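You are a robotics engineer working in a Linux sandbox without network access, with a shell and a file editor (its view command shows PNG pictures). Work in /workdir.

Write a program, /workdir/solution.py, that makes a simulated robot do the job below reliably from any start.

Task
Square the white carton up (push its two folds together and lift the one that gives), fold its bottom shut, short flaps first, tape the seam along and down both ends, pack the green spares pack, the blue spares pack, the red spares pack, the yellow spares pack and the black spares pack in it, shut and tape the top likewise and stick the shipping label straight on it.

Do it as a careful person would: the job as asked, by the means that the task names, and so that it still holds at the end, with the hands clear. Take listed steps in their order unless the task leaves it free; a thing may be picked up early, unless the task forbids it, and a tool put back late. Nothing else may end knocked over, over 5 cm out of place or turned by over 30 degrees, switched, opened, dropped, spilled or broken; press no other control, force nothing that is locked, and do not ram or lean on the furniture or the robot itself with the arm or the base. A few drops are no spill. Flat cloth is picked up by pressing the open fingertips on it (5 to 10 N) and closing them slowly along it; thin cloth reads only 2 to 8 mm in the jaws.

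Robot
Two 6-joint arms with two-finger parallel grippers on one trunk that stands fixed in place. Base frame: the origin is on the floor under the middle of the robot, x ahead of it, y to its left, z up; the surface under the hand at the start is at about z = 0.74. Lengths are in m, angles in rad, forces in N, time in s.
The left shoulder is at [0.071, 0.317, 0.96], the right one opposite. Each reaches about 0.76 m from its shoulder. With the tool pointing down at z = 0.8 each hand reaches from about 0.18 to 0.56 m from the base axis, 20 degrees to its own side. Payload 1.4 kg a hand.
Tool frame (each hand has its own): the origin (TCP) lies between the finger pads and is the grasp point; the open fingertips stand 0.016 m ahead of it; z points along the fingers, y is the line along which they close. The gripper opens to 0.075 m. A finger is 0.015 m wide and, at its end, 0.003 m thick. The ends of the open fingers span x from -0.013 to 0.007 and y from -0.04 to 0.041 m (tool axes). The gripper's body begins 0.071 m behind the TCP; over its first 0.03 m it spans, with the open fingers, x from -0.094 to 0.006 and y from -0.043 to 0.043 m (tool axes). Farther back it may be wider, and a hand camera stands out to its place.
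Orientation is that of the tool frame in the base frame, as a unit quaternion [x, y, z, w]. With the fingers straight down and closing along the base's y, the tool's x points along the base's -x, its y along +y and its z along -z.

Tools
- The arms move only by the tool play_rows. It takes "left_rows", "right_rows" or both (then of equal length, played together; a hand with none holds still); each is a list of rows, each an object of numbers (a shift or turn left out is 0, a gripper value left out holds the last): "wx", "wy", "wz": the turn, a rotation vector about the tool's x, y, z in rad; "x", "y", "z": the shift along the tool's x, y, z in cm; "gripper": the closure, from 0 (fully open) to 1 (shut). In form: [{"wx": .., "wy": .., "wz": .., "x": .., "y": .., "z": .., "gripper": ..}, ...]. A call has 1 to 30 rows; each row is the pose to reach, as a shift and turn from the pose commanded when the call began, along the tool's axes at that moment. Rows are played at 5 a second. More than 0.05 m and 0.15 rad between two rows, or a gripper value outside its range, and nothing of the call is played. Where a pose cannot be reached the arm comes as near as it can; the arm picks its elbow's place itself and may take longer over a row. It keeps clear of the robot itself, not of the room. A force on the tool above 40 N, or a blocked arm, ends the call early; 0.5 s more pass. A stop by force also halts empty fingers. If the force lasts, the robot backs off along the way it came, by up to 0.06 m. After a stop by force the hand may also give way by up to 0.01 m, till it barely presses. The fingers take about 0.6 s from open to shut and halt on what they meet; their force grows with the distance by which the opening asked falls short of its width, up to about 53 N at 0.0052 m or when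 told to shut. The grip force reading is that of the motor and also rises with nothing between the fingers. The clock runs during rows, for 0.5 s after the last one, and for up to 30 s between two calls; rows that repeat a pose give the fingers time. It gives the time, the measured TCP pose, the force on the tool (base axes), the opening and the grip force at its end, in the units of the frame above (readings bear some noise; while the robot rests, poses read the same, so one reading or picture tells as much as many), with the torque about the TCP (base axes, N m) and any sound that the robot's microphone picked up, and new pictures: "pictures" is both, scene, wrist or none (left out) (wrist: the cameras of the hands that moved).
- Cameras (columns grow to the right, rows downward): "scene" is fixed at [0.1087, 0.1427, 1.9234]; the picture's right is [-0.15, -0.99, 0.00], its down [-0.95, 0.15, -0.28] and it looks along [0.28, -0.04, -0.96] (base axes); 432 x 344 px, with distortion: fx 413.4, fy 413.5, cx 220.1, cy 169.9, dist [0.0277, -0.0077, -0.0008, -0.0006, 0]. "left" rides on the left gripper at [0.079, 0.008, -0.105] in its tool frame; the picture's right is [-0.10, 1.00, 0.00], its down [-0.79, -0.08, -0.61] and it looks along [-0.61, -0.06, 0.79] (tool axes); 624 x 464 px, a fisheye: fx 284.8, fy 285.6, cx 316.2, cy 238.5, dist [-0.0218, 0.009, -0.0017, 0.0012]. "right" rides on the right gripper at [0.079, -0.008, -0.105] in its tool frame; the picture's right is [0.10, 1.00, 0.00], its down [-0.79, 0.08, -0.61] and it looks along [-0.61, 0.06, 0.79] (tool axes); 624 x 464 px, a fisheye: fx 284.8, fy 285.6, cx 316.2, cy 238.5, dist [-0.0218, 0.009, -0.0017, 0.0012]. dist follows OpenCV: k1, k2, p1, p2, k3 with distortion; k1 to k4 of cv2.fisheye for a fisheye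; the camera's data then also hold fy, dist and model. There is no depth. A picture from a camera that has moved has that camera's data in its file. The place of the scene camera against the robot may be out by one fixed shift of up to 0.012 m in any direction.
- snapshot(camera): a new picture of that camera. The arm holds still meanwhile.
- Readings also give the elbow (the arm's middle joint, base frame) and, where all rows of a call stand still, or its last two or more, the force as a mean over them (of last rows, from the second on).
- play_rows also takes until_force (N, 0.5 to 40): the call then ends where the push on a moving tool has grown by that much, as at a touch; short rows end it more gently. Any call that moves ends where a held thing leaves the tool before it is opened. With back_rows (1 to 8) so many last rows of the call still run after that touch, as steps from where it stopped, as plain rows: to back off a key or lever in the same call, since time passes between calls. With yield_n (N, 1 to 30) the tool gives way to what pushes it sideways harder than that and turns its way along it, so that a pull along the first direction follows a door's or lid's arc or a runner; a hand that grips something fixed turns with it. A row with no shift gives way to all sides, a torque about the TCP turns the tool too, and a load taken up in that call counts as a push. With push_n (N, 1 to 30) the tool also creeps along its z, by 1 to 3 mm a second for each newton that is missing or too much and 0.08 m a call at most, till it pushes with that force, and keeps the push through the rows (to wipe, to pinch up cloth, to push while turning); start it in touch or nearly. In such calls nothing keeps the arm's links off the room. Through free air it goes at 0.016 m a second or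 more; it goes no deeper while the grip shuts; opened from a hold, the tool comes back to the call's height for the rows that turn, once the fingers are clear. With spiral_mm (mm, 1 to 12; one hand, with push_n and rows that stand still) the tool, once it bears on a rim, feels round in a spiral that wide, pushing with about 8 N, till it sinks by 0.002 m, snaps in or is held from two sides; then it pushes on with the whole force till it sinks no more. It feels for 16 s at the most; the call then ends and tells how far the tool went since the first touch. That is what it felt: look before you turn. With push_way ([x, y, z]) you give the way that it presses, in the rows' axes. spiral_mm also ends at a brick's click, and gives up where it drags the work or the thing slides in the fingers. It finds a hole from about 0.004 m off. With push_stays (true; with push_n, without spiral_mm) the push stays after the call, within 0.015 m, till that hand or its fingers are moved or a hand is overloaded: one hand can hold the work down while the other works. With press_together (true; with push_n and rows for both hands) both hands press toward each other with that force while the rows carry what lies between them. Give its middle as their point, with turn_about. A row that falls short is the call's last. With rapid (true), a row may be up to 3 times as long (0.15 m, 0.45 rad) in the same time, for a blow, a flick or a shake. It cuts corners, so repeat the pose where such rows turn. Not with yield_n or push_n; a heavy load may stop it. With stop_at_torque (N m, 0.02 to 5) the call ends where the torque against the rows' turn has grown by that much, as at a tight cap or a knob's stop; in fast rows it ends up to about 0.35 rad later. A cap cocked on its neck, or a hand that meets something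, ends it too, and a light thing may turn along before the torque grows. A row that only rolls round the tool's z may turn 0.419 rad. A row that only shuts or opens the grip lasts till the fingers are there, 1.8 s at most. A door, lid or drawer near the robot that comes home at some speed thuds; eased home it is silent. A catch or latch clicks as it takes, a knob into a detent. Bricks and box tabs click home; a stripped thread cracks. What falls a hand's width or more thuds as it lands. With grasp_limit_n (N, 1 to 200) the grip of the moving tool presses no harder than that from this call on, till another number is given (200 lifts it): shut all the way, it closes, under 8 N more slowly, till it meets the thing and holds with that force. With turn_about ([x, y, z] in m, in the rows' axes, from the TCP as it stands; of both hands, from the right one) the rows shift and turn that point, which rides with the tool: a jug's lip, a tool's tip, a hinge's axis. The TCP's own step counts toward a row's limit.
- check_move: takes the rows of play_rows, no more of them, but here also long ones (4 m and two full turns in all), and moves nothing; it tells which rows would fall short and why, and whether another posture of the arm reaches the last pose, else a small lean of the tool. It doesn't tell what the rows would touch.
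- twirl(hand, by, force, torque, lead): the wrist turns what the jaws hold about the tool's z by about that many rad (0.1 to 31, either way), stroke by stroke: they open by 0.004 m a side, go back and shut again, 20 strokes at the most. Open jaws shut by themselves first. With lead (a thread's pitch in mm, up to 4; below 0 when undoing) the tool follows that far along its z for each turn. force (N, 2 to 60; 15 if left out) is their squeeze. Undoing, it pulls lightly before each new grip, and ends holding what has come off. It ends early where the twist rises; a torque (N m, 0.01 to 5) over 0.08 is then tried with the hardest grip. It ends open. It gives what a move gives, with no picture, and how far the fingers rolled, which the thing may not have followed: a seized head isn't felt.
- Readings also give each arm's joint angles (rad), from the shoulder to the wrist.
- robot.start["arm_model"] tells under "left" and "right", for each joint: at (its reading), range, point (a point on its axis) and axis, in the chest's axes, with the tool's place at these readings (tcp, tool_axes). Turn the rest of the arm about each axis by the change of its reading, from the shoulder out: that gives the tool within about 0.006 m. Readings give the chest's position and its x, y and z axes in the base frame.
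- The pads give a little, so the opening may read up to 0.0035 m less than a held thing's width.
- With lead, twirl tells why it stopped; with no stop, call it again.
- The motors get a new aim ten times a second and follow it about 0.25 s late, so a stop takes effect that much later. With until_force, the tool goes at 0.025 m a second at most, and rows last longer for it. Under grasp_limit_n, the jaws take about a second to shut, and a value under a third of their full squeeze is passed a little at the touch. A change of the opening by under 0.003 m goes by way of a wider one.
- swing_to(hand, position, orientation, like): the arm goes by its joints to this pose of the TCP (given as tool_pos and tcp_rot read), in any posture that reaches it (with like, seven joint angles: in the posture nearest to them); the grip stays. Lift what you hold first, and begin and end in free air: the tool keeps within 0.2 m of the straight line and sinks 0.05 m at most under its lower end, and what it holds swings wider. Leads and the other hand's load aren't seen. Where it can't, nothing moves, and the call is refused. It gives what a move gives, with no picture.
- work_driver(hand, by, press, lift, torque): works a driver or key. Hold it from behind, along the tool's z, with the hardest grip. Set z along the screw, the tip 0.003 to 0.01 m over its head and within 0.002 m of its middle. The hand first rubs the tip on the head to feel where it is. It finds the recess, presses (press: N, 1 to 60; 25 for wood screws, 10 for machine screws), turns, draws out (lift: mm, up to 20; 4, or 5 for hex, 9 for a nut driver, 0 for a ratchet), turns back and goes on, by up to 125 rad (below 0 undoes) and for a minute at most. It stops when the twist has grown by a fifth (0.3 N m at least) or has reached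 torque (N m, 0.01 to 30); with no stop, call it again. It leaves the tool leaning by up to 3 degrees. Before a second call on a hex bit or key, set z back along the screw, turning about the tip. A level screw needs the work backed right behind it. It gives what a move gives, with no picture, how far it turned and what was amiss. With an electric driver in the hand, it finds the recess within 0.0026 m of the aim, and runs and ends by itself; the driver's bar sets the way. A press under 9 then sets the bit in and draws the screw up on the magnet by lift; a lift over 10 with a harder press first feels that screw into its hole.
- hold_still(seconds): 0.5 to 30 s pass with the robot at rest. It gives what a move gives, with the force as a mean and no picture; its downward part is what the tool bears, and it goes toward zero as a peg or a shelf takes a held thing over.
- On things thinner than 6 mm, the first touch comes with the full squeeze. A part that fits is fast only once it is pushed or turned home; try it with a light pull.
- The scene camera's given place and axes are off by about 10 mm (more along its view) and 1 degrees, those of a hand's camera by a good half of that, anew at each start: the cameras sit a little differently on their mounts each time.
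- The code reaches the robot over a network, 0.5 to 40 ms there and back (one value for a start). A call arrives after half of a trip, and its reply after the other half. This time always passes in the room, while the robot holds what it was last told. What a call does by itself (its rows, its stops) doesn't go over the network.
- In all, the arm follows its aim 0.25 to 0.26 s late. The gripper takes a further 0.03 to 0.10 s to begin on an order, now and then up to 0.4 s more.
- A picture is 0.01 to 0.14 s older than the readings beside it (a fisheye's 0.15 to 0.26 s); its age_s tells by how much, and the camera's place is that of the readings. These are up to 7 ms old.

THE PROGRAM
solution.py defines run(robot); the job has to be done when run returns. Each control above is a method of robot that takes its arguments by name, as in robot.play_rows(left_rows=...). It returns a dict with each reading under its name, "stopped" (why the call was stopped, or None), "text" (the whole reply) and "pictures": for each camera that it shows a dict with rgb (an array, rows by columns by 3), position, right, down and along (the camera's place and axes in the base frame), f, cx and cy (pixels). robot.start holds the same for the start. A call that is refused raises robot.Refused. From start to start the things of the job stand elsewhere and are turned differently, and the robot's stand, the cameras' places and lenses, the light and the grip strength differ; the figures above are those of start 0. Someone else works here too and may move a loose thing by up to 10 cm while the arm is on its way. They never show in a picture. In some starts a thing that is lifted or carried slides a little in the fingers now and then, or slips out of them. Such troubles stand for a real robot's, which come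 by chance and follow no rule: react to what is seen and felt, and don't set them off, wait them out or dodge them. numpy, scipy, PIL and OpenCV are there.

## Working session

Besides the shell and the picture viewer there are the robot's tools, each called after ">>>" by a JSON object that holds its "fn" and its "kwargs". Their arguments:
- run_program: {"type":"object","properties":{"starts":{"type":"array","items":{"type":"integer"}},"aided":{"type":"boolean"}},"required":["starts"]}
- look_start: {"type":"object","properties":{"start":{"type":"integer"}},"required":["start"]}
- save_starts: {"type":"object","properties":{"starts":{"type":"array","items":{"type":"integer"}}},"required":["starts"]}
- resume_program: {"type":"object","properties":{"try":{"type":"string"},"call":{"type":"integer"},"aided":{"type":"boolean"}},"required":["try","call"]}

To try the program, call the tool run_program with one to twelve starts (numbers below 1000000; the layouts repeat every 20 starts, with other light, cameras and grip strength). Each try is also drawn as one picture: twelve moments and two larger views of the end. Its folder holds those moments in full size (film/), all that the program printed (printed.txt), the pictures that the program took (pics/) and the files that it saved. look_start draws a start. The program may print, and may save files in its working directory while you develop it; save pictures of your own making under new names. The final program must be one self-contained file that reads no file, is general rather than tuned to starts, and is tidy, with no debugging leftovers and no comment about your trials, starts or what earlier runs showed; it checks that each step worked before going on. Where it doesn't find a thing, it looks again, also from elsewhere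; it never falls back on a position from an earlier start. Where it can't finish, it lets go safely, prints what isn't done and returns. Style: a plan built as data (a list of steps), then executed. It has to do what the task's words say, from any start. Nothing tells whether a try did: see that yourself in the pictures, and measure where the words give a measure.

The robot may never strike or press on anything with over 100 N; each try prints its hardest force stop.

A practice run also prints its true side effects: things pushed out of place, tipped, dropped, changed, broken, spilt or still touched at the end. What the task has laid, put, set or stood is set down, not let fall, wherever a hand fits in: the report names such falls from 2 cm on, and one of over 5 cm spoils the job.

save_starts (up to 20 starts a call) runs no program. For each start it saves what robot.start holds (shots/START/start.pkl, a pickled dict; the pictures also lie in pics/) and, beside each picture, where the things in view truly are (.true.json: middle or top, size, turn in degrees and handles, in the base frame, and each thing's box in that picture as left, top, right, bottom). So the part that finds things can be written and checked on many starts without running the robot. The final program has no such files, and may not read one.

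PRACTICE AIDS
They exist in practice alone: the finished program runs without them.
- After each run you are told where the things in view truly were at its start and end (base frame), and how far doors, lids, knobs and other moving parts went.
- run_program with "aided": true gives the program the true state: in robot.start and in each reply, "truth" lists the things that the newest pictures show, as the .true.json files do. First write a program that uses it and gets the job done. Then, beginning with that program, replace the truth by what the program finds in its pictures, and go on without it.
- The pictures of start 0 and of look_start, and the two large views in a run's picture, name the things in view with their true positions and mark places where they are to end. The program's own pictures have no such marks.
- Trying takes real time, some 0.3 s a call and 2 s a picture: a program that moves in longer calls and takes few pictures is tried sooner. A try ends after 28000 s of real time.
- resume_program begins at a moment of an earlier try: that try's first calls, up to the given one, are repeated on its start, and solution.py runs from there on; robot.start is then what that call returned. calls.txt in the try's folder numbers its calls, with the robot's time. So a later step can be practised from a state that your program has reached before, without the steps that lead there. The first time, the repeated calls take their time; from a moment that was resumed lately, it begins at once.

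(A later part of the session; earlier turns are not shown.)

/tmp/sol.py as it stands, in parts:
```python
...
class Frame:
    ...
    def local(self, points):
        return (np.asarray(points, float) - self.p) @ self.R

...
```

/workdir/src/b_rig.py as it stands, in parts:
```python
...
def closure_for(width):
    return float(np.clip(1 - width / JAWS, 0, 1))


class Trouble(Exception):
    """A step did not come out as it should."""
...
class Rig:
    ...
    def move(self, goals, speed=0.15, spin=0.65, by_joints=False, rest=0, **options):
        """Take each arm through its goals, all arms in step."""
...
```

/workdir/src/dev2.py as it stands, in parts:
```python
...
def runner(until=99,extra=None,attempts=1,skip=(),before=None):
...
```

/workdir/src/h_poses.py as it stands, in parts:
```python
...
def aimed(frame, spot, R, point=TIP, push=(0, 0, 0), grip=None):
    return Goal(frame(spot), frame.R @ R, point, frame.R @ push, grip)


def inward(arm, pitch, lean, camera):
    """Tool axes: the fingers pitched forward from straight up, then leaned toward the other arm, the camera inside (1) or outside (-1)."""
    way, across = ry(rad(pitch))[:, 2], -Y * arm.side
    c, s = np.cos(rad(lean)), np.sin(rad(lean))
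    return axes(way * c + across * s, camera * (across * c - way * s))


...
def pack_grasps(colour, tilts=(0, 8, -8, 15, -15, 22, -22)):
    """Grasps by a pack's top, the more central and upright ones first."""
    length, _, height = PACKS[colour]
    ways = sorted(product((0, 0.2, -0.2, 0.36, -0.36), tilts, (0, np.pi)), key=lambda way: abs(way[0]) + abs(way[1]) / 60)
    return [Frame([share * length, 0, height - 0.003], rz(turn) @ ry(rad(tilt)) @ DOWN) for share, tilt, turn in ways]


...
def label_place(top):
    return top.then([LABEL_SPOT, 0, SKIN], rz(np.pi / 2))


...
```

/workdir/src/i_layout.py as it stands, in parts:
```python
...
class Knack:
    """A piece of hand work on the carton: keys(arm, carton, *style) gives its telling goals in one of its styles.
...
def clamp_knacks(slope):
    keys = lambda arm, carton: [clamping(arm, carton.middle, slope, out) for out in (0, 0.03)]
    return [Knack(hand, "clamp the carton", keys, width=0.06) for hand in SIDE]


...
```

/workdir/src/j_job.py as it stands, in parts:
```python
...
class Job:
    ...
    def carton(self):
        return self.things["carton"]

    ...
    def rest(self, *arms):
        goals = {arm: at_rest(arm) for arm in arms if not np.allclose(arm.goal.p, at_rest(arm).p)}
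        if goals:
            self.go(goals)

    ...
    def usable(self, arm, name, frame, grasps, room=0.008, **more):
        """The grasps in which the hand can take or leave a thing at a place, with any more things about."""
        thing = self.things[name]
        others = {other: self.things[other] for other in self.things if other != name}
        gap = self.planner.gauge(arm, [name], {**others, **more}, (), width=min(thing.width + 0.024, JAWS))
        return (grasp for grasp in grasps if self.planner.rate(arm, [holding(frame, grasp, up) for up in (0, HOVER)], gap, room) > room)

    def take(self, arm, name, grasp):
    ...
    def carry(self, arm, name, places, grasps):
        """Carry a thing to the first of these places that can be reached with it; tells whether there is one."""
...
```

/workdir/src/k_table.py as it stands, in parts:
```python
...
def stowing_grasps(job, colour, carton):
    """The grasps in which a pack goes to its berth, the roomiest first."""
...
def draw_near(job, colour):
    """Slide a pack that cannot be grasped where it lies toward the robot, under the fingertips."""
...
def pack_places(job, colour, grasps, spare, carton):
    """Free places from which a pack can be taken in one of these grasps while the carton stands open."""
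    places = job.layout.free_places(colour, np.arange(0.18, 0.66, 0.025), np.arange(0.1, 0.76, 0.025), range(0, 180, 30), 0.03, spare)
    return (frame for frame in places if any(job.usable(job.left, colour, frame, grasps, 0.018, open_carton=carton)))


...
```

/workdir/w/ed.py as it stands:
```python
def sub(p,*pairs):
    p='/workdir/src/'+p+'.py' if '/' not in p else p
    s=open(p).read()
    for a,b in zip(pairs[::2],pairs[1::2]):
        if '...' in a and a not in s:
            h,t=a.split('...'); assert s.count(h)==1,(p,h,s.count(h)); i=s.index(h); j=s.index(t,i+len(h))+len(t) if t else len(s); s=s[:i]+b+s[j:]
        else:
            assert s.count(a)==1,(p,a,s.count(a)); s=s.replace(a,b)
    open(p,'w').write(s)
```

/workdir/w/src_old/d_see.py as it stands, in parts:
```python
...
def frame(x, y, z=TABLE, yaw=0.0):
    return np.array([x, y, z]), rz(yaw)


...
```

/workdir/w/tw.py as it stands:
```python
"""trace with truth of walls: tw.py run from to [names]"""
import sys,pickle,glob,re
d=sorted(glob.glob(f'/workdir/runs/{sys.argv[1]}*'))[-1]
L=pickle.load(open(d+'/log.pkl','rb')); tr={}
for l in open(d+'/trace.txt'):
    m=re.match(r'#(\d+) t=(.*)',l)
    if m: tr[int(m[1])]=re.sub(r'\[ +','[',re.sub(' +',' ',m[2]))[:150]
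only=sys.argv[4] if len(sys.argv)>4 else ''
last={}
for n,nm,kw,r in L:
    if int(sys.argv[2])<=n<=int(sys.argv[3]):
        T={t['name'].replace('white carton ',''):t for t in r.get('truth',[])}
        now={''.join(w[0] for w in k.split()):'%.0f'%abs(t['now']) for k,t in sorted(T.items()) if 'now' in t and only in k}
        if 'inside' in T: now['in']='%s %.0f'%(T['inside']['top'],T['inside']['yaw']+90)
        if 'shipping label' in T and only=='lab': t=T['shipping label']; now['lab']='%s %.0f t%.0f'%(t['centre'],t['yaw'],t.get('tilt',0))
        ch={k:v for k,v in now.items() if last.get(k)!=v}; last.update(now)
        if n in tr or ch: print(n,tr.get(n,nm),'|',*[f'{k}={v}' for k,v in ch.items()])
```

View /workdir/w/a.png

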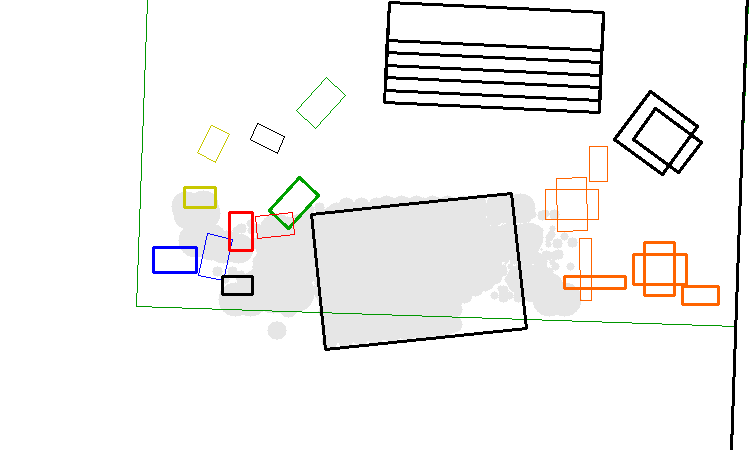

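```bash
cd /workdir; cat > /tmp/e.py <<'E'
import sys; sys.path.insert(0,'/workdir/w')
from ed import sub
sub('k_table','''    """Bring each pack to where it is out of the way and within reach."""''','''    """Bring each pack to where it is out of the way, and can be grasped or drawn near past the open carton."""''',
'''    for spare in (0.022, 0.022, 0.022...open_carton=carton))]''','''
    def lies_well(colour, spare):
        pack = job.things[colour]
        return job.layout.spare(pack) > spare / 2 and (carton.frame.local(pack.frame.p)[1] > HALF_LENGTH + 0.04 or any(
            job.usable(arm, colour, pack.frame, pack_grasps(colour, FAR_TILTS), max(spare / 2, 0.008), open_carton=carton)))

    for spare in (0.022, 0.022, 0.022, 0.012, 0.004, -0.01, -0.04):
        amiss = [colour for colour in PACKS if not lies_well(colour, spare)]''',
'''                draw_near(job, colour)
            places = chain(...            job.carry(arm, colour, places, grasps)''','''                draw_near(job, colour)
            if not lies_well(colour, spare):
                wishes = stowing_grasps(job, colour, carton)[:4], grasps[:8]
                job.carry(arm, colour, chain(*(pack_places(job, colour, wish, max(spare, 0), carton) for wish in wishes)), grasps)''')
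E
python /tmp/e.py; python w/dry2.py | cut -c1-260 | sed 's/s(4[0-9],[0-9],0) t(4[0-9],[0-9],0) //'; cat > solution.py <<'E'
import sys; sys.path.insert(0,'/workdir/src')
from dev2 import *
run=runner(attempts=3)
E
```

```text
0:b(45,-6,4) p(44,8,0) t(47,-8,0) l(42,0,0) G(50,-33,-120) spare 0.036 DONE sim 881 calls 334 cpu 16
   tape_seam:269 l m 0.026
1:b(45,-6,4) p(44,8,0) t(47,-8,0) l(42,0,0) G(26,-39,-100) spare 0.037 DONE sim 824 calls 318 cpu 14
   
2:b(45,-6,4) p(44,8,0) t(49,-6,4) l(48,8,0) G(22,-34,70) spare 0.006 DONE sim 861 calls 328 cpu 23
   clamp:87 r hit 0.006
3:b(45,-6,4) p(44,8,0) t(49,-6,4) l(48,8,0) G(26,-22,-100) spare 0.055 DONE sim 859 calls 325 cpu 14
   
5:b(45,-6,4) p(44,8,0) t(47,-8,0) l(36,0,0) G(50,-31,-70) spare 0.018 DONE sim 834 calls 317 cpu 18
   hold_seam:224 l m 0.015; tape_seam:269 l m 0.009; stow:153 l m 0.038; stow:160 l m 0.038
6:b(43,-6,4) p(44,8,0) t(45,-8,0) l(42,4,0) G(31,-25,-100) spare 0.024 DONE sim 838 calls 324 cpu 17
   take:59 l hit -0.001; take:65 l hit -0.001; stow:153 l m 0.038; stow:160 l m 0.038
7:b(45,-6,4) p(44,8,0) t(47,-8,0) l(42,0,0) G(35,-30,-80) spare 0.034
   FAIL pack the red spares pack: Trouble('the red pack cannot be taken up for packing') ['stow:148'] sim 477 calls 179 cpu 14
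   tape_seam:269 l m 0.033
8:b(45,-6,4) p(44,8,0) t(47,-8,0) l(42,0,0) G(50,-28,-120) spare 0.019
   FAIL pack the green spares pack: Trouble('the green pack cannot be taken up for packing') ['stow:148'] sim 397 calls 144 cpu 13
   back_up:17 l box -0.004; back_up:21 l box -0.004; put:77 r m 0.015
9:b(45,-6,4) p(40,8,0) t(45,-6,0) l(42,8,0) G(26,-16,-80) spare 0.026 DONE sim 842 calls 319 cpu 15
   clamp:87 r hit 0.004; clamp:85 r m -0.003; clamp:87 r m -0.011; tip_over:117 r m 0.033; fold_long_flap:196 l m 0.004; tape_seam:263 r hit 0.008; tape_seam:264 r hit 0.0; unclamp:92 r m 0.012
10:b(45,-6,4) p(44,8,0) t(47,-8,0) l(42,0,0) G(25,-33,-80) spare 0.046
   FAIL pack the blue spares pack: Trouble('the blue pack cannot be taken up for packing') ['stow:148'] sim 543 calls 197 cpu 13
   unclamp:92 l hit 0.005
11:b(45,-6,4) p(44,8,0) t(47,-8,0) l(42,0,0) G(37,-39,-100) spare 0.040 DONE sim 866 calls 335 cpu 14
   
12:b(45,-6,4) p(44,8,0) t(47,-8,0) l(42,0,0) G(37,-40,-100) spare 0.040 DONE sim 903 calls 354 cpu 14
   
13:b(45,-6,4) p(44,8,0) t(45,-8,0) l(42,0,0) G(26,-37,-100) spare 0.051 DONE sim 815 calls 320 cpu 11
   take:57 l m 0.018
14:b(45,-6,4) p(44,8,0) t(47,-8,0) l(48,0,0) G(38,-39,-90) spare 0.036 DONE sim 928 calls 355 cpu 16
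   tape_seam:269 l m 0.036; lay_label:23 r hit 0.003; press_label:52 l m -0.03; locate:100 l m 0.01
15:b(45,-6,4) p(44,8,0) t(47,-8,0) l(45,8,0) G(26,-21,-70) spare 0.026 DONE sim 838 calls 311 cpu 24
   take:65 r hit 0.007; tape_seam:269 l m 0.031; put:77 r hit 0.007
16:b(45,-6,4) p(44,8,0) t(47,-8,0) l(42,0,0) G(50,-28,-120) spare 0.019 DONE sim 948 calls 363 cpu 20
   put:77 r m 0.014; stow:153 l m 0.015
```

```bash
cd /workdir; cat > /tmp/e.py <<'E'
import sys; sys.path.insert(0,'/workdir/w')
from ed import sub
sub('k_table','''def stow(job, colour):...    job.take(arm, colour, grasp)''','''def bring_to_hand(job, colour):
    """Gives a grasp in which a pack can be taken and stowed, once it or the packs round it have been moved as needed."""
    arm, pack, grasps = job.left, job.things[colour], stowing_grasps(job, colour, job.carton)
    apart = lambda frame: np.linalg.norm(frame.p - pack.frame.p)
    for hemmed_in in (False, False, True, False, True, False, True, False):
        for grasp in job.usable(arm, colour, pack.frame, grasps):
            return grasp
        if job.carry(arm, colour, pack_places(job, colour, grasps[:4], -1, job.carton), pack_grasps(colour, FAR_TILTS)):
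            continue
        for other in sorted(set(PACKS) & set(job.things) - {colour}, key=lambda other: apart(job.things[other].frame)) if hemmed_in else ():
            places = pack_places(job, other, pack_grasps(other)[:2], -1, job.carton)
            if job.carry(arm, other, (frame for frame in places if apart(frame) > 0.18), pack_grasps(other, FAR_TILTS)):
                break
        else:
            draw_near(job, colour)
    raise Trouble(f"the {colour} pack cannot be taken up for packing")


def stow(job, colour):
    """Set a pack down in the open carton."""
    arm, pack = job.left, job.things[colour]
    job.rest(job.right)
    grasp = bring_to_hand(job, colour)
    job.take(arm, colour, grasp)''')
sub('h_poses','def offered_label','''def label_pressing(arm, top, along, up=0.0, force=0.0):
    """The left fingertips, spread across the label on the carton."""
    return aimed(label_place(top), [along, 0, up], rz(-np.pi / 2) @ inward(arm, 180, 10, -1), push=-UP * force, grip=closure_for(0.045))


def offered_label''')
sub('m_label','''    place = label_place(job.carton.top)
    dabs = ...speed=0.06)''','''    top, dab = job.carton.top, ((0.02, 0), (0, 0), (0, 10), (0, 10), (0, 0), (0.02, 0))
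    job.go({left: label_pressing(left, top, 0.045, 0.04)})
    job.move({left: [label_pressing(left, top, along, *key) for along in np.linspace(0.045, -0.045, 6) for key in dab]}, speed=0.06)''')
sub('i_layout','SEAL = [','''PRESS = Knack("left", "press the label", lambda arm, carton: [label_pressing(arm, carton.top, along, 0.03) for along in (0.045, -0.045)], width=0.045)
SEAL = [''','"label": ("upright", clamp_knacks(SLIDING),','"label": ("upright", clamp_knacks(SLIDING) + [PRESS],')
E
python /tmp/e.py; python w/dry2.py 7 8 10 14| cut -c1-260 | sed 's/s(4[0-9],[0-9],0) t(4[0-9],[0-9],0) //'
```

```text
7:b(45,-6,4) p(44,8,0) t(47,-8,0) l(42,0,0) G(35,-30,-80) spare 0.034 DONE sim 900 calls 336 cpu 17
   tape_seam:269 l m 0.033; lay_label:21 r hit -0.002; lay_label:22 r hit 0.0
8:b(45,-6,4) p(44,8,0) t(47,-8,0) l(42,0,0) G(50,-28,-120) spare 0.019 DONE sim 922 calls 347 cpu 18
   back_up:17 l box -0.004; back_up:21 l box -0.004; put:77 r m 0.015; stow:164 l m 0.025
10:b(45,-6,4) p(44,8,0) t(47,-8,0) l(42,0,0) G(25,-33,-80) spare 0.046 DONE sim 1025 calls 387 cpu 17
   unclamp:92 l hit 0.005
14:b(45,-6,4) p(44,8,0) t(47,-8,0) l(48,4,0) G(38,-39,-90) spare 0.036 DONE sim 930 calls 355 cpu 15
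   tape_seam:269 l m 0.036; lay_label:23 r hit 0.003
```

>>> {"fn": "run_program", "kwargs": {"starts": [35,36,37,38], "aided": true}}

```text
start 35: the program ran to its end; ended at 440 s after 227 calls; force stops 1, the hardest at 40 N; side effects: ship gun is still touched; picture: runs/084_start35/film.png
truly, at the start (base frame, m): spares pack middle [0.693, 0.422, 0.76], turned 67.0 degrees; white carton inside top [0.367, 0.297, 0.828], turned -91.0 degrees; spares pack middle [0.31, 0.481, 0.756], turned -108.0 degrees; spares pack middle [0.536, 0.522, 0.753], turned 97.0 degrees; spares pack middle [0.351, 0.591, 0.755], turned -114.0 degrees; spares pack middle [0.44, 0.543, 0.752], turned 7.0 degrees; shipping label middle [0.694, -0.191, 0.815], turned -110.0 degrees; white carton left bottom flap middle [0.322, 0.333, 0.749], turned to 0.0 degrees (shut 90.0, open 0.0); white carton back bottom flap middle [0.315, 0.128, 0.752], turned to 0.0 degrees (shut 90.0, open 0.0); white carton front bottom flap middle [0.318, 0.298, 0.742], turned to 0.0 degrees (shut 90.0, open 0.0); white carton left wall middle [0.412, 0.331, 0.749], turned to 2.0 degrees (shut 90.0, open 0.0); white carton back wall middle [0.408, 0.126, 0.752], turned to 178.0 degrees (shut 90.0, open 0.0); white carton left top flap middle [0.502, 0.33, 0.749], turned to 0.0 degrees (shut 90.0, open 0.0); white carton front top flap middle [0.505, 0.294, 0.742], turned to 0.0 degrees (shut 90.0, open 0.0); white carton back top flap middle [0.502, 0.125, 0.752], turned to 0.0 degrees (shut 90.0, open 0.0); red tape gun middle [0.463, -0.156, 0.769], turned 2.0 degrees
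truly, at the end (base frame, m): white carton middle [0.385, -0.049, 0.876], turned -83.0 degrees; spares pack middle [0.693, 0.422, 0.76], turned 67.0 degrees; white carton inside top [0.471, -0.038, 0.921], turned -83.0 degrees; spares pack middle [0.31, 0.481, 0.756], turned -108.0 degrees; spares pack middle [0.536, 0.522, 0.753], turned 97.0 degrees; spares pack middle [0.351, 0.591, 0.755], turned -114.0 degrees; spares pack middle [0.44, 0.543, 0.752], turned 7.0 degrees; shipping label middle [0.694, -0.191, 0.815], turned -110.0 degrees; red tape gun middle [0.431, 0.137, 1.022], turned -87.0 degrees; white carton left wall middle [0.456, 0.081, 0.876], turned to 88.6 degrees (shut 90.0, open 0.0); white carton left bottom flap middle [0.46, 0.038, 0.923], turned to 90.0 degrees (shut 90.0, open 0.0); white carton front bottom flap middle [0.428, -0.043, 0.927], turned to 90.3 degrees (shut 90.0, open 0.0); white carton left top flap middle [0.456, 0.081, 0.787], turned to 0.0 degrees (shut 90.0, open 0.0); white carton back bottom flap middle [0.515, -0.036, 0.927], turned to 90.0 degrees (shut 90.0, open 0.0); white carton back wall middle [0.558, -0.031, 0.876], turned to 91.4 degrees (shut 90.0, open 0.0); white carton right bottom flap middle [0.482, -0.118, 0.923], turned to 90.0 degrees (shut 90.0, open 0.0)
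truly, parts that move: white carton left bottom flap turns from 90 (shut) to 0 (open) degrees: 0 at the start, 0 to 134.5 on the way, 90 at the end; white carton back bottom flap turns from 90 (shut) to 0 (open) degrees: 0 at the start, -1.5 to 90.3 on the way, 90 at the end; white carton front bottom flap turns from 90 (shut) to 0 (open) degrees: 0 at the start, -1.5 to 90.3 on the way, 90.3 at the end; white carton left wall turns from 90 (shut) to 0 (open) degrees: 2 at the start, 2 to 104.6 on the way, 88.6 at the end; white carton back wall turns from 90 (shut) to 0 (open) degrees: 178 at the start, 45.9 to 178 on the way, 91.4 at the end; white carton left top flap turns from 90 (shut) to 0 (open) degrees: 0 at the start, 0 to 0 on the way, 0 at the end; white carton front top flap turns from 90 (shut) to 0 (open) degrees: 0 at the start, -4.5 to 5.1 on the way, -1.9 at the end; white carton back top flap turns from 90 (shut) to 0 (open) degrees: 0 at the start, 0 to 0 on the way, 0 at the end
55 76 87 87 135 146 159 172 200 TROUBLE 221 tape the bottom the right hand does not reach [0.454 0.107 0.944]

 ['let_go:110', 'put:77', 'go:26', 'go:132', 'move:158', 'play:17', 'play:183', 'check_stop:134'] Trouble('the move was stopped: stopped in row 5 (right hand): the force on the tool passed its limit at 40 N (the readings are from after the stop) (hand on the other arm); the commanded pose is now t
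t 439.5 real 367

start 36: the program ran to its end; ended at 545 s after 299 calls; force stops 2, the hardest at 52 N; side effects: ship gun is still touched; picture: runs/084_start36/film.png
truly, at the start (base frame, m): white carton middle [0.476, 0.16, 0.742], turned -70.0 degrees; spares pack middle [0.686, 0.369, 0.76], turned 11.0 degrees; white carton inside top [0.434, 0.145, 0.828], turned -70.0 degrees; spares pack middle [0.485, 0.375, 0.756], turned -86.0 degrees; spares pack middle [0.682, 0.24, 0.753], turned -3.0 degrees; spares pack middle [0.391, 0.522, 0.755], turned -72.0 degrees; spares pack middle [0.704, 0.141, 0.752], turned 159.0 degrees; shipping label middle [0.635, -0.356, 0.815], turned -96.0 degrees; white carton back bottom flap middle [0.445, -0.031, 0.752], turned to 0.0 degrees (shut 90.0, open 0.0); white carton front bottom flap middle [0.388, 0.128, 0.742], turned to 0.0 degrees (shut 90.0, open 0.0); white carton left bottom flap middle [0.38, 0.163, 0.749], turned to 0.0 degrees (shut 90.0, open 0.0); white carton back wall middle [0.534, 0.0, 0.752], turned to 178.0 degrees (shut 90.0, open 0.0); white carton left wall middle [0.464, 0.193, 0.749], turned to 2.0 degrees (shut 90.0, open 0.0); white carton left top flap middle [0.549, 0.224, 0.749], turned to 0.0 degrees (shut 90.0, open 0.0); red tape gun middle [0.513, -0.206, 0.769], turned 2.0 degrees; white carton front top flap middle [0.564, 0.192, 0.742], turned to 0.0 degrees (shut 90.0, open 0.0)
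truly, at the end (base frame, m): white carton middle [0.317, -0.026, 0.876], turned -88.0 degrees; spares pack middle [0.686, 0.369, 0.76], turned 11.0 degrees; white carton inside top [0.404, -0.024, 0.921], turned -88.0 degrees; spares pack middle [0.48, 0.447, 0.756], turned -150.0 degrees; spares pack middle [0.643, 0.31, 0.753], turned -21.0 degrees; spares pack middle [0.391, 0.522, 0.755], turned -72.0 degrees; spares pack middle [0.531, 0.375, 0.752], turned -180.0 degrees; shipping label middle [0.635, -0.356, 0.815], turned -96.0 degrees; red tape gun middle [0.374, -0.339, 0.773], turned -60.0 degrees; white carton right top flap middle [0.407, -0.148, 0.787], turned to -0.0 degrees (shut 90.0, open 0.0); white carton right wall middle [0.407, -0.148, 0.876], turned to 88.7 degrees (shut 90.0, open 0.0); white carton right bottom flap middle [0.407, -0.104, 0.925], turned to 88.0 degrees (shut 90.0, open 0.0); white carton front top flap middle [0.318, -0.026, 0.783], turned to 0.8 degrees (shut 90.0, open 0.0); white carton left wall middle [0.401, 0.096, 0.876], turned to 88.7 degrees (shut 90.0, open 0.0); white carton left bottom flap middle [0.401, 0.053, 0.924], turned to 88.4 degrees (shut 90.0, open 0.0); white carton back top flap middle [0.49, -0.025, 0.783], turned to 0.7 degrees (shut 90.0, open 0.0)
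truly, parts that move: white carton back bottom flap turns from 90 (shut) to 0 (open) degrees: 0 at the start, 0 to 90.3 on the way, 43.2 at the end; white carton front bottom flap turns from 90 (shut) to 0 (open) degrees: 0 at the start, -0.9 to 90.3 on the way, 52.9 at the end; white carton left bottom flap turns from 90 (shut) to 0 (open) degrees: 0 at the start, 0 to 134.3 on the way, 88.4 at the end; white carton back wall turns from 90 (shut) to 0 (open) degrees: 178 at the start, 45.3 to 178 on the way, 91.3 at the end; white carton left wall turns from 90 (shut) to 0 (open) degrees: 2 at the start, 2 to 105.4 on the way, 88.7 at the end; white carton left top flap turns from 90 (shut) to 0 (open) degrees: 0 at the start, 0 to 0 on the way, 0 at the end; white carton front top flap turns from 90 (shut) to 0 (open) degrees: 0 at the start, -3.7 to 3.1 on the way, 0.8 at the end; white carton back top flap turns from 90 (shut) to 0 (open) degrees: 0 at the start, 0 to 0.7 on the way, 0.7 at the end
55 74 85 148 195 206 220 233 262 TROUBLE 294 tape the bottom the move was stopped: stopped in row 4 (right hand): the force on the tool passed its limit at 52 N (the readings are from after the stop); the commanded pose is now the measured one

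 ['let_go:110', 'put:78', 'move:23', 'move:158', 'play:17', 'play:183', 'check_stop:134'] Trouble('the move was stopped: stopped in row 4 (right hand): the force on the tool passed its limit at 48 N (the readings are from after the stop); the commanded pose is now the measured one')
t 545.3 real 425

start 37: the program ran to its end; ended at 194 s after 122 calls; force stops 0; side effects: none; picture: runs/084_start37/film.png
truly, at the start (base frame, m): white carton middle [0.391, 0.057, 0.742], turned -82.0 degrees; spares pack middle [0.561, 0.27, 0.76], turned 7.0 degrees; white carton inside top [0.347, 0.05, 0.828], turned -82.0 degrees; spares pack middle [0.33, 0.349, 0.756], turned 180.0 degrees; spares pack middle [0.537, 0.373, 0.753], turned 146.0 degrees; spares pack middle [0.471, 0.262, 0.755], turned 79.0 degrees; spares pack middle [0.353, 0.268, 0.752], turned 124.0 degrees; shipping label middle [0.667, -0.457, 0.815], turned -125.0 degrees; white carton front bottom flap middle [0.298, 0.043, 0.742], turned to 0.0 degrees (shut 90.0, open 0.0); white carton back bottom flap middle [0.323, -0.125, 0.752], turned to 0.0 degrees (shut 90.0, open 0.0); white carton left bottom flap middle [0.297, 0.078, 0.749], turned to 0.0 degrees (shut 90.0, open 0.0); white carton left wall middle [0.386, 0.092, 0.749], turned to 2.0 degrees (shut 90.0, open 0.0); white carton back wall middle [0.416, -0.111, 0.752], turned to 178.0 degrees (shut 90.0, open 0.0); white carton front top flap middle [0.484, 0.071, 0.742], turned to 0.0 degrees (shut 90.0, open 0.0); white carton left top flap middle [0.475, 0.105, 0.749], turned to 0.0 degrees (shut 90.0, open 0.0); white carton back top flap middle [0.509, -0.097, 0.752], turned to 0.0 degrees (shut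 90.0, open 0.0)
truly, at the end (base frame, m): white carton middle [0.391, 0.057, 0.742], turned -82.0 degrees; spares pack middle [0.561, 0.27, 0.76], turned 7.0 degrees; white carton inside top [0.347, 0.05, 0.828], turned -82.0 degrees; spares pack middle [0.306, 0.374, 0.756], turned -90.0 degrees; spares pack middle [0.537, 0.373, 0.753], turned 146.0 degrees; spares pack middle [0.439, 0.366, 0.755], turned 30.0 degrees; spares pack middle [0.353, 0.268, 0.752], turned 124.0 degrees; shipping label middle [0.667, -0.457, 0.815], turned -125.0 degrees; red tape gun middle [0.37, -0.438, 0.769], turned -100.0 degrees; white carton right bottom flap middle [0.332, -0.159, 0.745], turned to -0.0 degrees (shut 90.0, open 0.0); white carton back bottom flap middle [0.323, -0.125, 0.752], turned to 0.0 degrees (shut 90.0, open 0.0); white carton left top flap middle [0.475, 0.105, 0.749], turned to 0.0 degrees (shut 90.0, open 0.0); white carton left wall middle [0.386, 0.092, 0.749], turned to 2.0 degrees (shut 90.0, open 0.0); white carton back wall middle [0.416, -0.111, 0.752], turned to 178.0 degrees (shut 90.0, open 0.0); white carton front top flap middle [0.484, 0.071, 0.742], turned to 0.0 degrees (shut 90.0, open 0.0); white carton left bottom flap middle [0.297, 0.078, 0.749], turned to 0.0 degrees (shut 90.0, open 0.0)
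truly, parts that move: white carton front bottom flap turns from 90 (shut) to 0 (open) degrees: 0 at the start, 0 to 0 on the way, 0 at the end; white carton back bottom flap turns from 90 (shut) to 0 (open) degrees: 0 at the start, 0 to 0 on the way, 0 at the end; white carton left bottom flap turns from 90 (shut) to 0 (open) degrees: 0 at the start, 0 to 0 on the way, 0 at the end; white carton left wall turns from 90 (shut) to 0 (open) degrees: 2 at the start, 2 to 2 on the way, 2 at the end; white carton back wall turns from 90 (shut) to 0 (open) degrees: 178 at the start, 178 to 178 on the way, 178 at the end; white carton front top flap turns from 90 (shut) to 0 (open) degrees: 0 at the start, 0 to 0 on the way, 0 at the end; white carton left top flap turns from 90 (shut) to 0 (open) degrees: 0 at the start, 0 to 0 on the way, 0 at the end; white carton back top flap turns from 90 (shut) to 0 (open) degrees: 0 at the start, 0 to 0 on the way, 0 at the end
55 74 85 TROUBLE 104 move the packs out of the way the move was stopped: stopped in row 7 (left hand): the held thing left the tool; the commanded pose is now the measured one
TROUBLE 114 move the packs out of the way the yellow was not where it had been

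 ['make_room:133', 'carry:90', 'put:77', 'go:26', 'go:132', 'move:158', 'play:17', 'play:183', 'check_stop:134'] Trouble('the move was stopped: stopped in row 11 (left hand): the held thing left the tool; the commanded pose is now the measured one')
t 193.7 real 148

start 38: the program ran to its end; ended at 456 s after 255 calls; force stops 2, the hardest at 68 N; side effects: ship gun is still touched; picture: runs/084_start38/film.png
truly, at the start (base frame, m): white carton middle [0.35, 0.09, 0.742], turned -90.0 degrees; spares pack middle [0.594, 0.286, 0.76], turned 3.0 degrees; white carton inside top [0.305, 0.09, 0.828], turned -90.0 degrees; spares pack middle [0.391, 0.357, 0.756], turned 162.0 degrees; spares pack middle [0.32, 0.471, 0.753], turned -152.0 degrees; spares pack middle [0.238, 0.257, 0.755], turned -50.0 degrees; spares pack middle [0.516, 0.392, 0.752], turned -65.0 degrees; shipping label middle [0.455, -0.455, 0.815], turned -90.0 degrees; white carton back bottom flap middle [0.256, -0.08, 0.752], turned to 0.0 degrees (shut 90.0, open 0.0); white carton front bottom flap middle [0.256, 0.09, 0.742], turned to 0.0 degrees (shut 90.0, open 0.0); white carton left bottom flap middle [0.26, 0.125, 0.749], turned to 0.0 degrees (shut 90.0, open 0.0); white carton back wall middle [0.35, -0.08, 0.752], turned to 178.0 degrees (shut 90.0, open 0.0); white carton left wall middle [0.35, 0.125, 0.749], turned to 2.0 degrees (shut 90.0, open 0.0); white carton back top flap middle [0.444, -0.08, 0.752], turned to 0.0 degrees (shut 90.0, open 0.0); white carton front top flap middle [0.444, 0.09, 0.742], turned to 0.0 degrees (shut 90.0, open 0.0); white carton left top flap middle [0.44, 0.125, 0.749], turned to 0.0 degrees (shut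 90.0, open 0.0)
truly, at the end (base frame, m): white carton middle [0.363, -0.045, 0.876], turned -88.0 degrees; spares pack middle [0.594, 0.286, 0.76], turned 3.0 degrees; white carton inside top [0.45, -0.042, 0.921], turned -88.0 degrees; spares pack middle [0.328, 0.376, 0.756], turned 60.0 degrees; spares pack middle [0.32, 0.471, 0.753], turned -152.0 degrees; spares pack middle [0.229, 0.272, 0.755], turned -109.0 degrees; spares pack middle [0.516, 0.392, 0.752], turned -65.0 degrees; shipping label middle [0.455, -0.455, 0.815], turned -90.0 degrees; red tape gun middle [0.425, 0.132, 1.02], turned -91.0 degrees; white carton left wall middle [0.445, 0.077, 0.876], turned to 87.9 degrees (shut 90.0, open 0.0); white carton left bottom flap middle [0.445, 0.034, 0.923], turned to 90.0 degrees (shut 90.0, open 0.0); white carton front bottom flap middle [0.406, -0.043, 0.927], turned to 90.3 degrees (shut 90.0, open 0.0); white carton left top flap middle [0.445, 0.077, 0.787], turned to 0.0 degrees (shut 90.0, open 0.0); white carton back bottom flap middle [0.493, -0.046, 0.927], turned to 90.0 degrees (shut 90.0, open 0.0); white carton back wall middle [0.537, -0.045, 0.876], turned to 92.1 degrees (shut 90.0, open 0.0); white carton right bottom flap middle [0.454, -0.123, 0.923], turned to 90.0 degrees (shut 90.0, open 0.0)
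truly, parts that move: white carton back bottom flap turns from 90 (shut) to 0 (open) degrees: 0 at the start, -1 to 90.3 on the way, 90 at the end; white carton front bottom flap turns from 90 (shut) to 0 (open) degrees: 0 at the start, -2.2 to 90.3 on the way, 90.3 at the end; white carton left bottom flap turns from 90 (shut) to 0 (open) degrees: 0 at the start, -0.5 to 131.4 on the way, 90 at the end; white carton back wall turns from 90 (shut) to 0 (open) degrees: 178 at the start, 45 to 178 on the way, 92.1 at the end; white carton left wall turns from 90 (shut) to 0 (open) degrees: 2 at the start, 2 to 105.6 on the way, 87.9 at the end; white carton back top flap turns from 90 (shut) to 0 (open) degrees: 0 at the start, 0 to 0 on the way, 0 at the end; white carton front top flap turns from 90 (shut) to 0 (open) degrees: 0 at the start, -3.7 to 3.6 on the way, 3.6 at the end; white carton left top flap turns from 90 (shut) to 0 (open) degrees: 0 at the start, 0 to 0 on the way, 0 at the end
55 73 84 TROUBLE 97 move the packs out of the way the move was stopped: stopped (left hand): the force on the tool passed its limit at 68 N (the readings are from after the stop) (hand on the robot's body); the commanded pose is now the measured one
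112 160 171 184 197 225 TROUBLE 247 tape the bottom the right hand does not reach [0.445 0.092 0.945]

 ['let_go:110', 'put:77', 'go:26', 'go:132', 'move:158', 'play:17', 'play:183', 'check_stop:134'] Trouble('the move was stopped: stopped in row 4 (right hand): the force on the tool passed its limit at 40 N (the readings are from after the stop) (hand on the other arm); the commanded pose is now t
t 455.8 real 373
```

```bash
cd /workdir; python w/tw.py 084_start35 155 227 xx | sed 's/ F\[/F[/g; s/ w[0-9.]* / /g; s/fold_long_flap/flf/' | grep -E "in=|tape|let_go|put|rest|seam" | cut -c1-150; echo; python w/tw.py 084_start36 258 299 xx | sed 's/ F\[/F[/g; s/fold_long_flap/flf/' | cut -c1-150; echo;  python w/tw.py 084_start38 85 100 xx | cut -c1-150
```

```text
155 278 shift:155 L e[4 -3 2]F[-4 4 -3] m0.40 R e[4 3 2]F[-3 -2 -2] m0.63  | in=[0.466, -0.039, 0.921] 9
165 298 fold_short_flaps:175 L e[-1 -2 0]F[3 -3 3] m0.83 R e[0 2 1]F[-1 2 3] m0.54  | in=[0.47, -0.035, 0.921] 9
177 329 flf:194 R e[7 1 13]F[0 0 27] m0.58  | in=[0.471, -0.035, 0.921] 9
178 330 flf:197 L e[-2 1 1]F[-4 0 0] m0.01  | in=[0.47, -0.035, 0.921] 9
180 334 flf:202 L e[-5 -2 3]F[-2 3 5] m0.26  | in=[0.463, -0.037, 0.921] 9
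181 335 flf:205 R e[4 0 1]F[-4 -3 -2] m0.29  | in=[0.467, -0.036, 0.921] 9
182 338 flf:206 R e[1 -1 1]F[-6 -2 -3] m0.26 L e[-2 -1 1]F[-3 0 4] m0.26  | in=[0.469, -0.036, 0.921] 10
183 340 flf:211 R e[-1 0 0]F[3 2 2] m0.28 L e[-2 -1 2]F[1 0 6] m0.29  | in=[0.47, -0.036, 0.921] 10
185 342 flf:213 L e[0 1 1]F[0 0 -3] m0.33  | in=[0.471, -0.036, 0.921] 10
190 351 flf:198 L e[1 1 -1]F[0 1 2] m0.38  | in=[0.472, -0.036, 0.921] 10
191 353 flf:202 L e[-1 0 7]F[0 0 3] m0.28  | in=[0.47, -0.041, 0.921] 6
192 354 flf:208 R e[3 2 0]F[-5 -2 -1] m0.27  | in=[0.469, -0.041, 0.921] 6
193 356 flf:211 R e[-2 -4 -2]F[4 1 1] m0.44 L e[0 0 3]F[-2 0 4] m0.26  | in=[0.469, -0.04, 0.921] 6
194 357 flf:212 R e[-7 -5 -3]F[-2 -1 10] m0.60  | in=[0.47, -0.04, 0.921] 6
195 359 flf:213 L e[0 -1 1]F[4 -1 -1] m0.26  | in=[0.471, -0.039, 0.921] 7
196 360 flf:214 L e[0 -1 -1]F[3 -1 -4] m0.14  | in=[0.47, -0.038, 0.921] 7
197 361 flf:215 R e[-3 -3 -4]F[-1 0 19] m0.64  | in=[0.475, -0.037, 0.921] 7
198 366 hold_seam:224 L e[2 -3 2]F[-6 3 -3] m0.34  | in=[0.476, -0.037, 0.921] 7
199 369 hold_seam:225 L e[-2 0 1]F[1 0 20] m0.33  | in=[0.477, -0.037, 0.921] 7
200 370 hold_seam:226 L e[-4 2 -5]F[0 0 26] m0.33 R e[2 -1 0]F[1 0 0] m0.48  | in=[0.476, -0.037, 0.921] 7
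201 play_rows | in=[0.477, -0.037, 0.921] 7
202 378 tape_seam:259 R e[0 2 1]F[-1 1 0] m0.24  |
212 398 tape_seam:263 R e[-2 1 -3]F[0 1 -2] m0.54  |
213 400 tape_seam:264 R e[-1 -5 -3]F[-1 -6 -2] m0.52  |
215 408 tape_seam:265 R e[4 -2 0]F[0 -1 5] m0.68 rip  |
216 411 tape_seam:266 L e[-5 1 -1]F[-1 0 -1] m0.31  | in=[0.473, -0.037, 0.921] 7
218 play_rows | in=[0.471, -0.038, 0.921] 7
219 423 tape_seam:268 R e[4 12 1]F[-2 -7 4] m0.38  |
220 429 tape_seam:269 L e[-1 -3 0]F[0 1 1] m0.69  | in=[0.47, -0.038, 0.921] 7
221 431 tape_seam:271 R e[4 12 1]F[-1 -6 3] m0.38  | in=[0.477, -0.037, 0.921] 7
222 432 let_go:104 L e[4 0 7]F[-4 4 8] m0.80  |
223 433 let_go:107 L e[4 0 0]F[0 0 -1] m0.64  | in=[0.473, -0.037, 0.921] 7
224 438 rest:31 L e[54 14 28]F[6 14 17] m0.15 rip  | in=[0.471, -0.038, 0.921] 7
225 440 put:77 R e[0 0 0]F[3 8 -3] m0.38 snap stopped in row 5 (right hand): the force on the tool passed its limit at 40 N (the readings are from  |

258 441 flf:214 L e[0 -1 -2]F[3 0 -4] w11.5 m0.12  | in=[0.432, -0.058, 0.921] 2
259 442 flf:215 R e[-3 -2 -4]F[-3 0 20] w0.0 m0.72  | in=[0.435, -0.058, 0.921] 2
260 448 hold_seam:224 L e[1 -2 0]F[1 -1 1] w74.9 m0.42  | in=[0.437, -0.058, 0.921] 3
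261 451 hold_seam:225 L e[-4 1 1]F[0 1 23] w74.6 m0.43  | in=[0.438, -0.058, 0.921] 3
262 452 hold_seam:226 L e[-6 2 -6]F[-2 0 27] w74.6 m0.43 R e[2 0 -1]F[0 2 -2] w0.0 m0.56  |
264 459 tape_seam:259 R e[-1 4 -1]F[2 -1 1] w0.0 m0.21  |
268 469 take:57 R e[0 1 -1]F[1 0 -3] w46.8 m0.13  | in=[0.438, -0.058, 0.921] 2
271 472 take:59 R e[-3 0 0]F[1 1 2] w46.8 m0.13  |
272 473 take:60 R e[-2 0 -1]F[2 0 3] w21.8 m0.13  |
273 474 take:65 R e[2 1 0]F[0 0 -7] w21.8 m0.13  |
275 484 tape_seam:263 R e[-7 1 -5]F[-2 1 -2] w21.6 m0.37  |
276 486 tape_seam:264 R e[-6 6 -4]F[-1 -4 -3] w21.6 m0.35  | in=[0.438, -0.058, 0.921] 3
278 494 tape_seam:265 R e[1 -7 -7]F[2 -1 2] w21.6 m0.54  |
279 497 tape_seam:266 L e[-1 0 -1]F[4 0 2] w74.9 m0.37  | in=[0.401, -0.018, 0.921] -17
280 500 stand_by:245 L e[-1 1 -1]F[3 1 2] w0.0 m0.66  |
281 play_rows | in=[0.388, -0.011, 0.921] -14
282 508 tape_seam:268 R e[2 26 -31]F[-3 -7 -5] w21.6 m0.31  |
283 514 tape_seam:269 L e[-1 0 -1]F[0 0 0] w0.0 m0.71  |
284 play_rows | in=[0.396, -0.018, 0.92] -10
285 516 tape_seam:270 L e[13 -10 10]F[-4 8 29] w0.0 m0.82  | in=[0.397, -0.018, 0.92] -10
288 521 tape_seam:271 R e[2 1 5]F[-3 -9 -3] w21.6 m0.23  | in=[0.398, -0.019, 0.92] -10
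289 522 tape_seam:272 L e[-1 -4 2]F[-3 2 -2] w0.0 m0.71  | in=[0.382, -0.014, 0.921] -11
290 526 stand_by:245 L e[-1 -2 -1]F[3 2 2] w0.0 m0.66  | in=[0.412, -0.015, 0.921] 1
291 529 tape_seam:274 R e[1 2 5]F[-3 -9 -5] w21.6 m0.16  | in=[0.404, -0.024, 0.921] 2
293 537 put:77 R e[-9 -10 2]F[0 0 0] w21.8 m0.13  |
294 539 put:78 R e[0 0 0]F[2 2 5] w21.6 m0.15 stopped in row 4 (right hand): the force on the tool passed its limit at 52 N (the readings are from aft
296 542 rest:31 L e[1 -2 1]F[0 0 0] w0.0 m0.19  |
298 544 put:77 R e[2 0 1]F[1 0 -6] w21.6 m0.13  |
299 545 put:78 R e[0 0 0]F[1 0 0] w21.8 m0.13 stopped in row 4 (right hand): the force on the tool passed its limit at 48 N (the readings are from aft

85 121 rest:31 R e[-1 3 0] F[-1 -1 -1] w46.8 m0.21  | in=[0.305, 0.09, 0.828] 0
86 122 take:57 L e[-12 1 0] F[1 0 -1] w64.1 m0.52  |
89 125 take:59 L e[-5 1 1] F[0 -1 2] w64.1 m0.40  |
90 126 take:60 L e[-2 1 0] F[0 -2 6] w39.6 m0.40  |
91 127 take:65 L e[2 -1 1] F[0 -1 -4] w39.6 m0.44  |
93 130 put:77 L e[-5 0 0] F[0 0 -5] w39.6 m0.25  |
95 132 put:78 L e[-6 0 35] F[0 0 -4] w39.6 m0.25  |
97 134 put:80 L e[0 0 0] F[0 -3 11] w63.4 m0.32 stopped (left hand): the force on the tool passed its limit at 68 N (the readings are from after the s
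99 136 let_go:104 L e[4 -2 1] F[3 -1 4] w71.6 m0.32  |
100 138 let_go:107 L e[2 -1 2] F[0 0 -2] w71.6 m0.18  |
```

```bash
cd /workdir; cat w/slips.py | head -30; python w/slips.py 084_start36 | cut -c1-200 | tail -32; python w/slips.py 084_start37 | cut -c1-200; python w/tw.py 084_start37 86 122 xx | cut -c1-120
```

```text
"""moves of things with no hand near, and drift in the hand: slips.py run"""
import sys; sys.path[:0]=['/workdir/src']
from dev2 import *
for d in [d for a in sys.argv[1:] for d in sorted(glob.glob(f'/workdir/runs/{a}*'))]:
  last={}; held={}; print(d[14:],end=': ')
  for n,nm,kw,r in pickle.load(open(d+'/log.pkl','rb')):
    if 'left_tool_pos' not in r: continue
    class R: start=r; Refused=None
    H={h:Frame(r[h+'_tool_pos'],Rot.from_quat(r[h+'_tcp_rot']).as_matrix()) for h in SIDE}
    if set((r.get('heard') or 'rip').split(', '))-{'rip','snap'}: print(f'[#{n} {r["heard"]}]',end=' ')
    if r['stopped']: print(f'[#{n} {r["stopped"][:50]}]',end=' ')
    for k,t in Spy(R).T.items():
        if k not in(*PACKS,'red tape gun','inside','label feeder','carton leaflet'): continue
        p=np.array(t.get('centre',t.get('top'))); h=min(H,key=lambda h:np.linalg.norm(H[h].p-p)); dist=np.linalg.norm(H[h].p-p)
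        grip=r[h+'_finger_force']>20 and r[h+'_gripper_width']>.015 and dist<(.05 if k in PACKS else .08) and k!='inside'
        if grip:
            l=H[h].local(p)
            if k in held and np.linalg.norm(l-held[k])>(.008 if k in PACKS else .013): print(f'[#{n} {k} slid {((l-held[k])*1000).round()} tilt {t.get("tilt")}]',end=' '); held[k]=l
            held.setdefault(k,l)
        else:
            if k in last and k not in held and np.linalg.norm(p-last[k][0])>.012 and (k!='inside' or min(dist,last[k][1])>.19): print(f'[#{last[k][2]}-{n} {k} moved {((p-last[k][0])*1000).round()}]',end=' ')
            held.pop(k,0)
        last[k]=p,dist,n
  print()
084_start36: [#101-102 red moved [-38.  51.   0.]] [#109-110 black moved [-44.  84.   0.]] [#117-118 black moved [-29.  13.   0.]] [#125-126 black moved [-23.  19.   0.]] [#133-134 inside moved [-25. 
084_start37: [#104 stopped in row 7 (left hand): the held thing left ] [#122 stopped in row 11 (left hand): the held thing left] 
86 130 rest:31 R e[0 2 0] F[0 -1 -2] w46.7 m0.18  | in=[0.347, 0.05, 0.828] 8
87 132 take:57 L e[-4 -1 2] F[-1 0 1] w75.0 m0.72  |
90 135 take:59 L e[-2 -1 -1] F[0 0 1] w75.0 m0.87  |
91 136 take:60 L e[-1 -1 -2] F[-3 -1 4] w48.1 m0.87  |
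92 138 take:65 L e[3 -1 -1] F[0 -1 -3] w48.1 m0.88  |
93 140 put:77 L e[-2 -1 0] F[3 2 -2] w48.1 m0.74  |
94 142 put:78 L e[-2 -1 1] F[0 0 2] w48.1 m0.71  |
95 142 put:80 L e[-1 -1 0] F[1 1 1] w74.1 m0.71  |
96 144 put:81 L e[4 1 0] F[0 0 -1] w74.1 m0.75  |
98 150 take:57 L e[-1 -2 0] F[-4 1 0] w64.1 m0.51  |
101 153 take:59 L e[-2 0 -1] F[1 -1 1] w64.1 m0.51  |
102 154 take:60 L e[-1 0 -2] F[-3 0 2] w39.8 m0.51  |
103 155 take:65 L e[0 -2 -2] F[0 0 -4] w39.8 m0.51  |
104 157 put:77 L e[0 0 0] F[-1 -1 1] w0.0 m0.29 stopped in row 7 (left hand): the held thing left the tool; the commande
107 160 rest:31 L e[6 2 2] F[0 0 -1] w0.0 m0.15 R e[-2 0 -1] F[1 1 2] w46.7 m0.18  |
108 167 take:57 L e[-2 3 1] F[-3 0 0] w63.8 m0.62  |
112 175 take:58 L e[-1 1 -2] F[1 0 -1] w63.8 m0.17  |
115 179 rest:31 L e[7 1 0] F[-2 -1 -1] w63.8 m0.15  |
116 185 take:57 L e[-2 -1 0] F[-3 -1 0] w63.8 m0.57  |
119 188 take:59 L e[-3 -1 1] F[0 0 2] w63.8 m0.73  |
120 189 take:60 L e[-1 -2 0] F[-4 -1 1] w39.8 m0.73  |
121 191 take:65 L e[1 -1 -1] F[-1 0 -5] w39.8 m0.69  |
122 194 put:77 L e[0 0 0] F[2 2 0] w0.0 m0.59 stopped in row 11 (left hand): the held thing left the tool; the commanded
```

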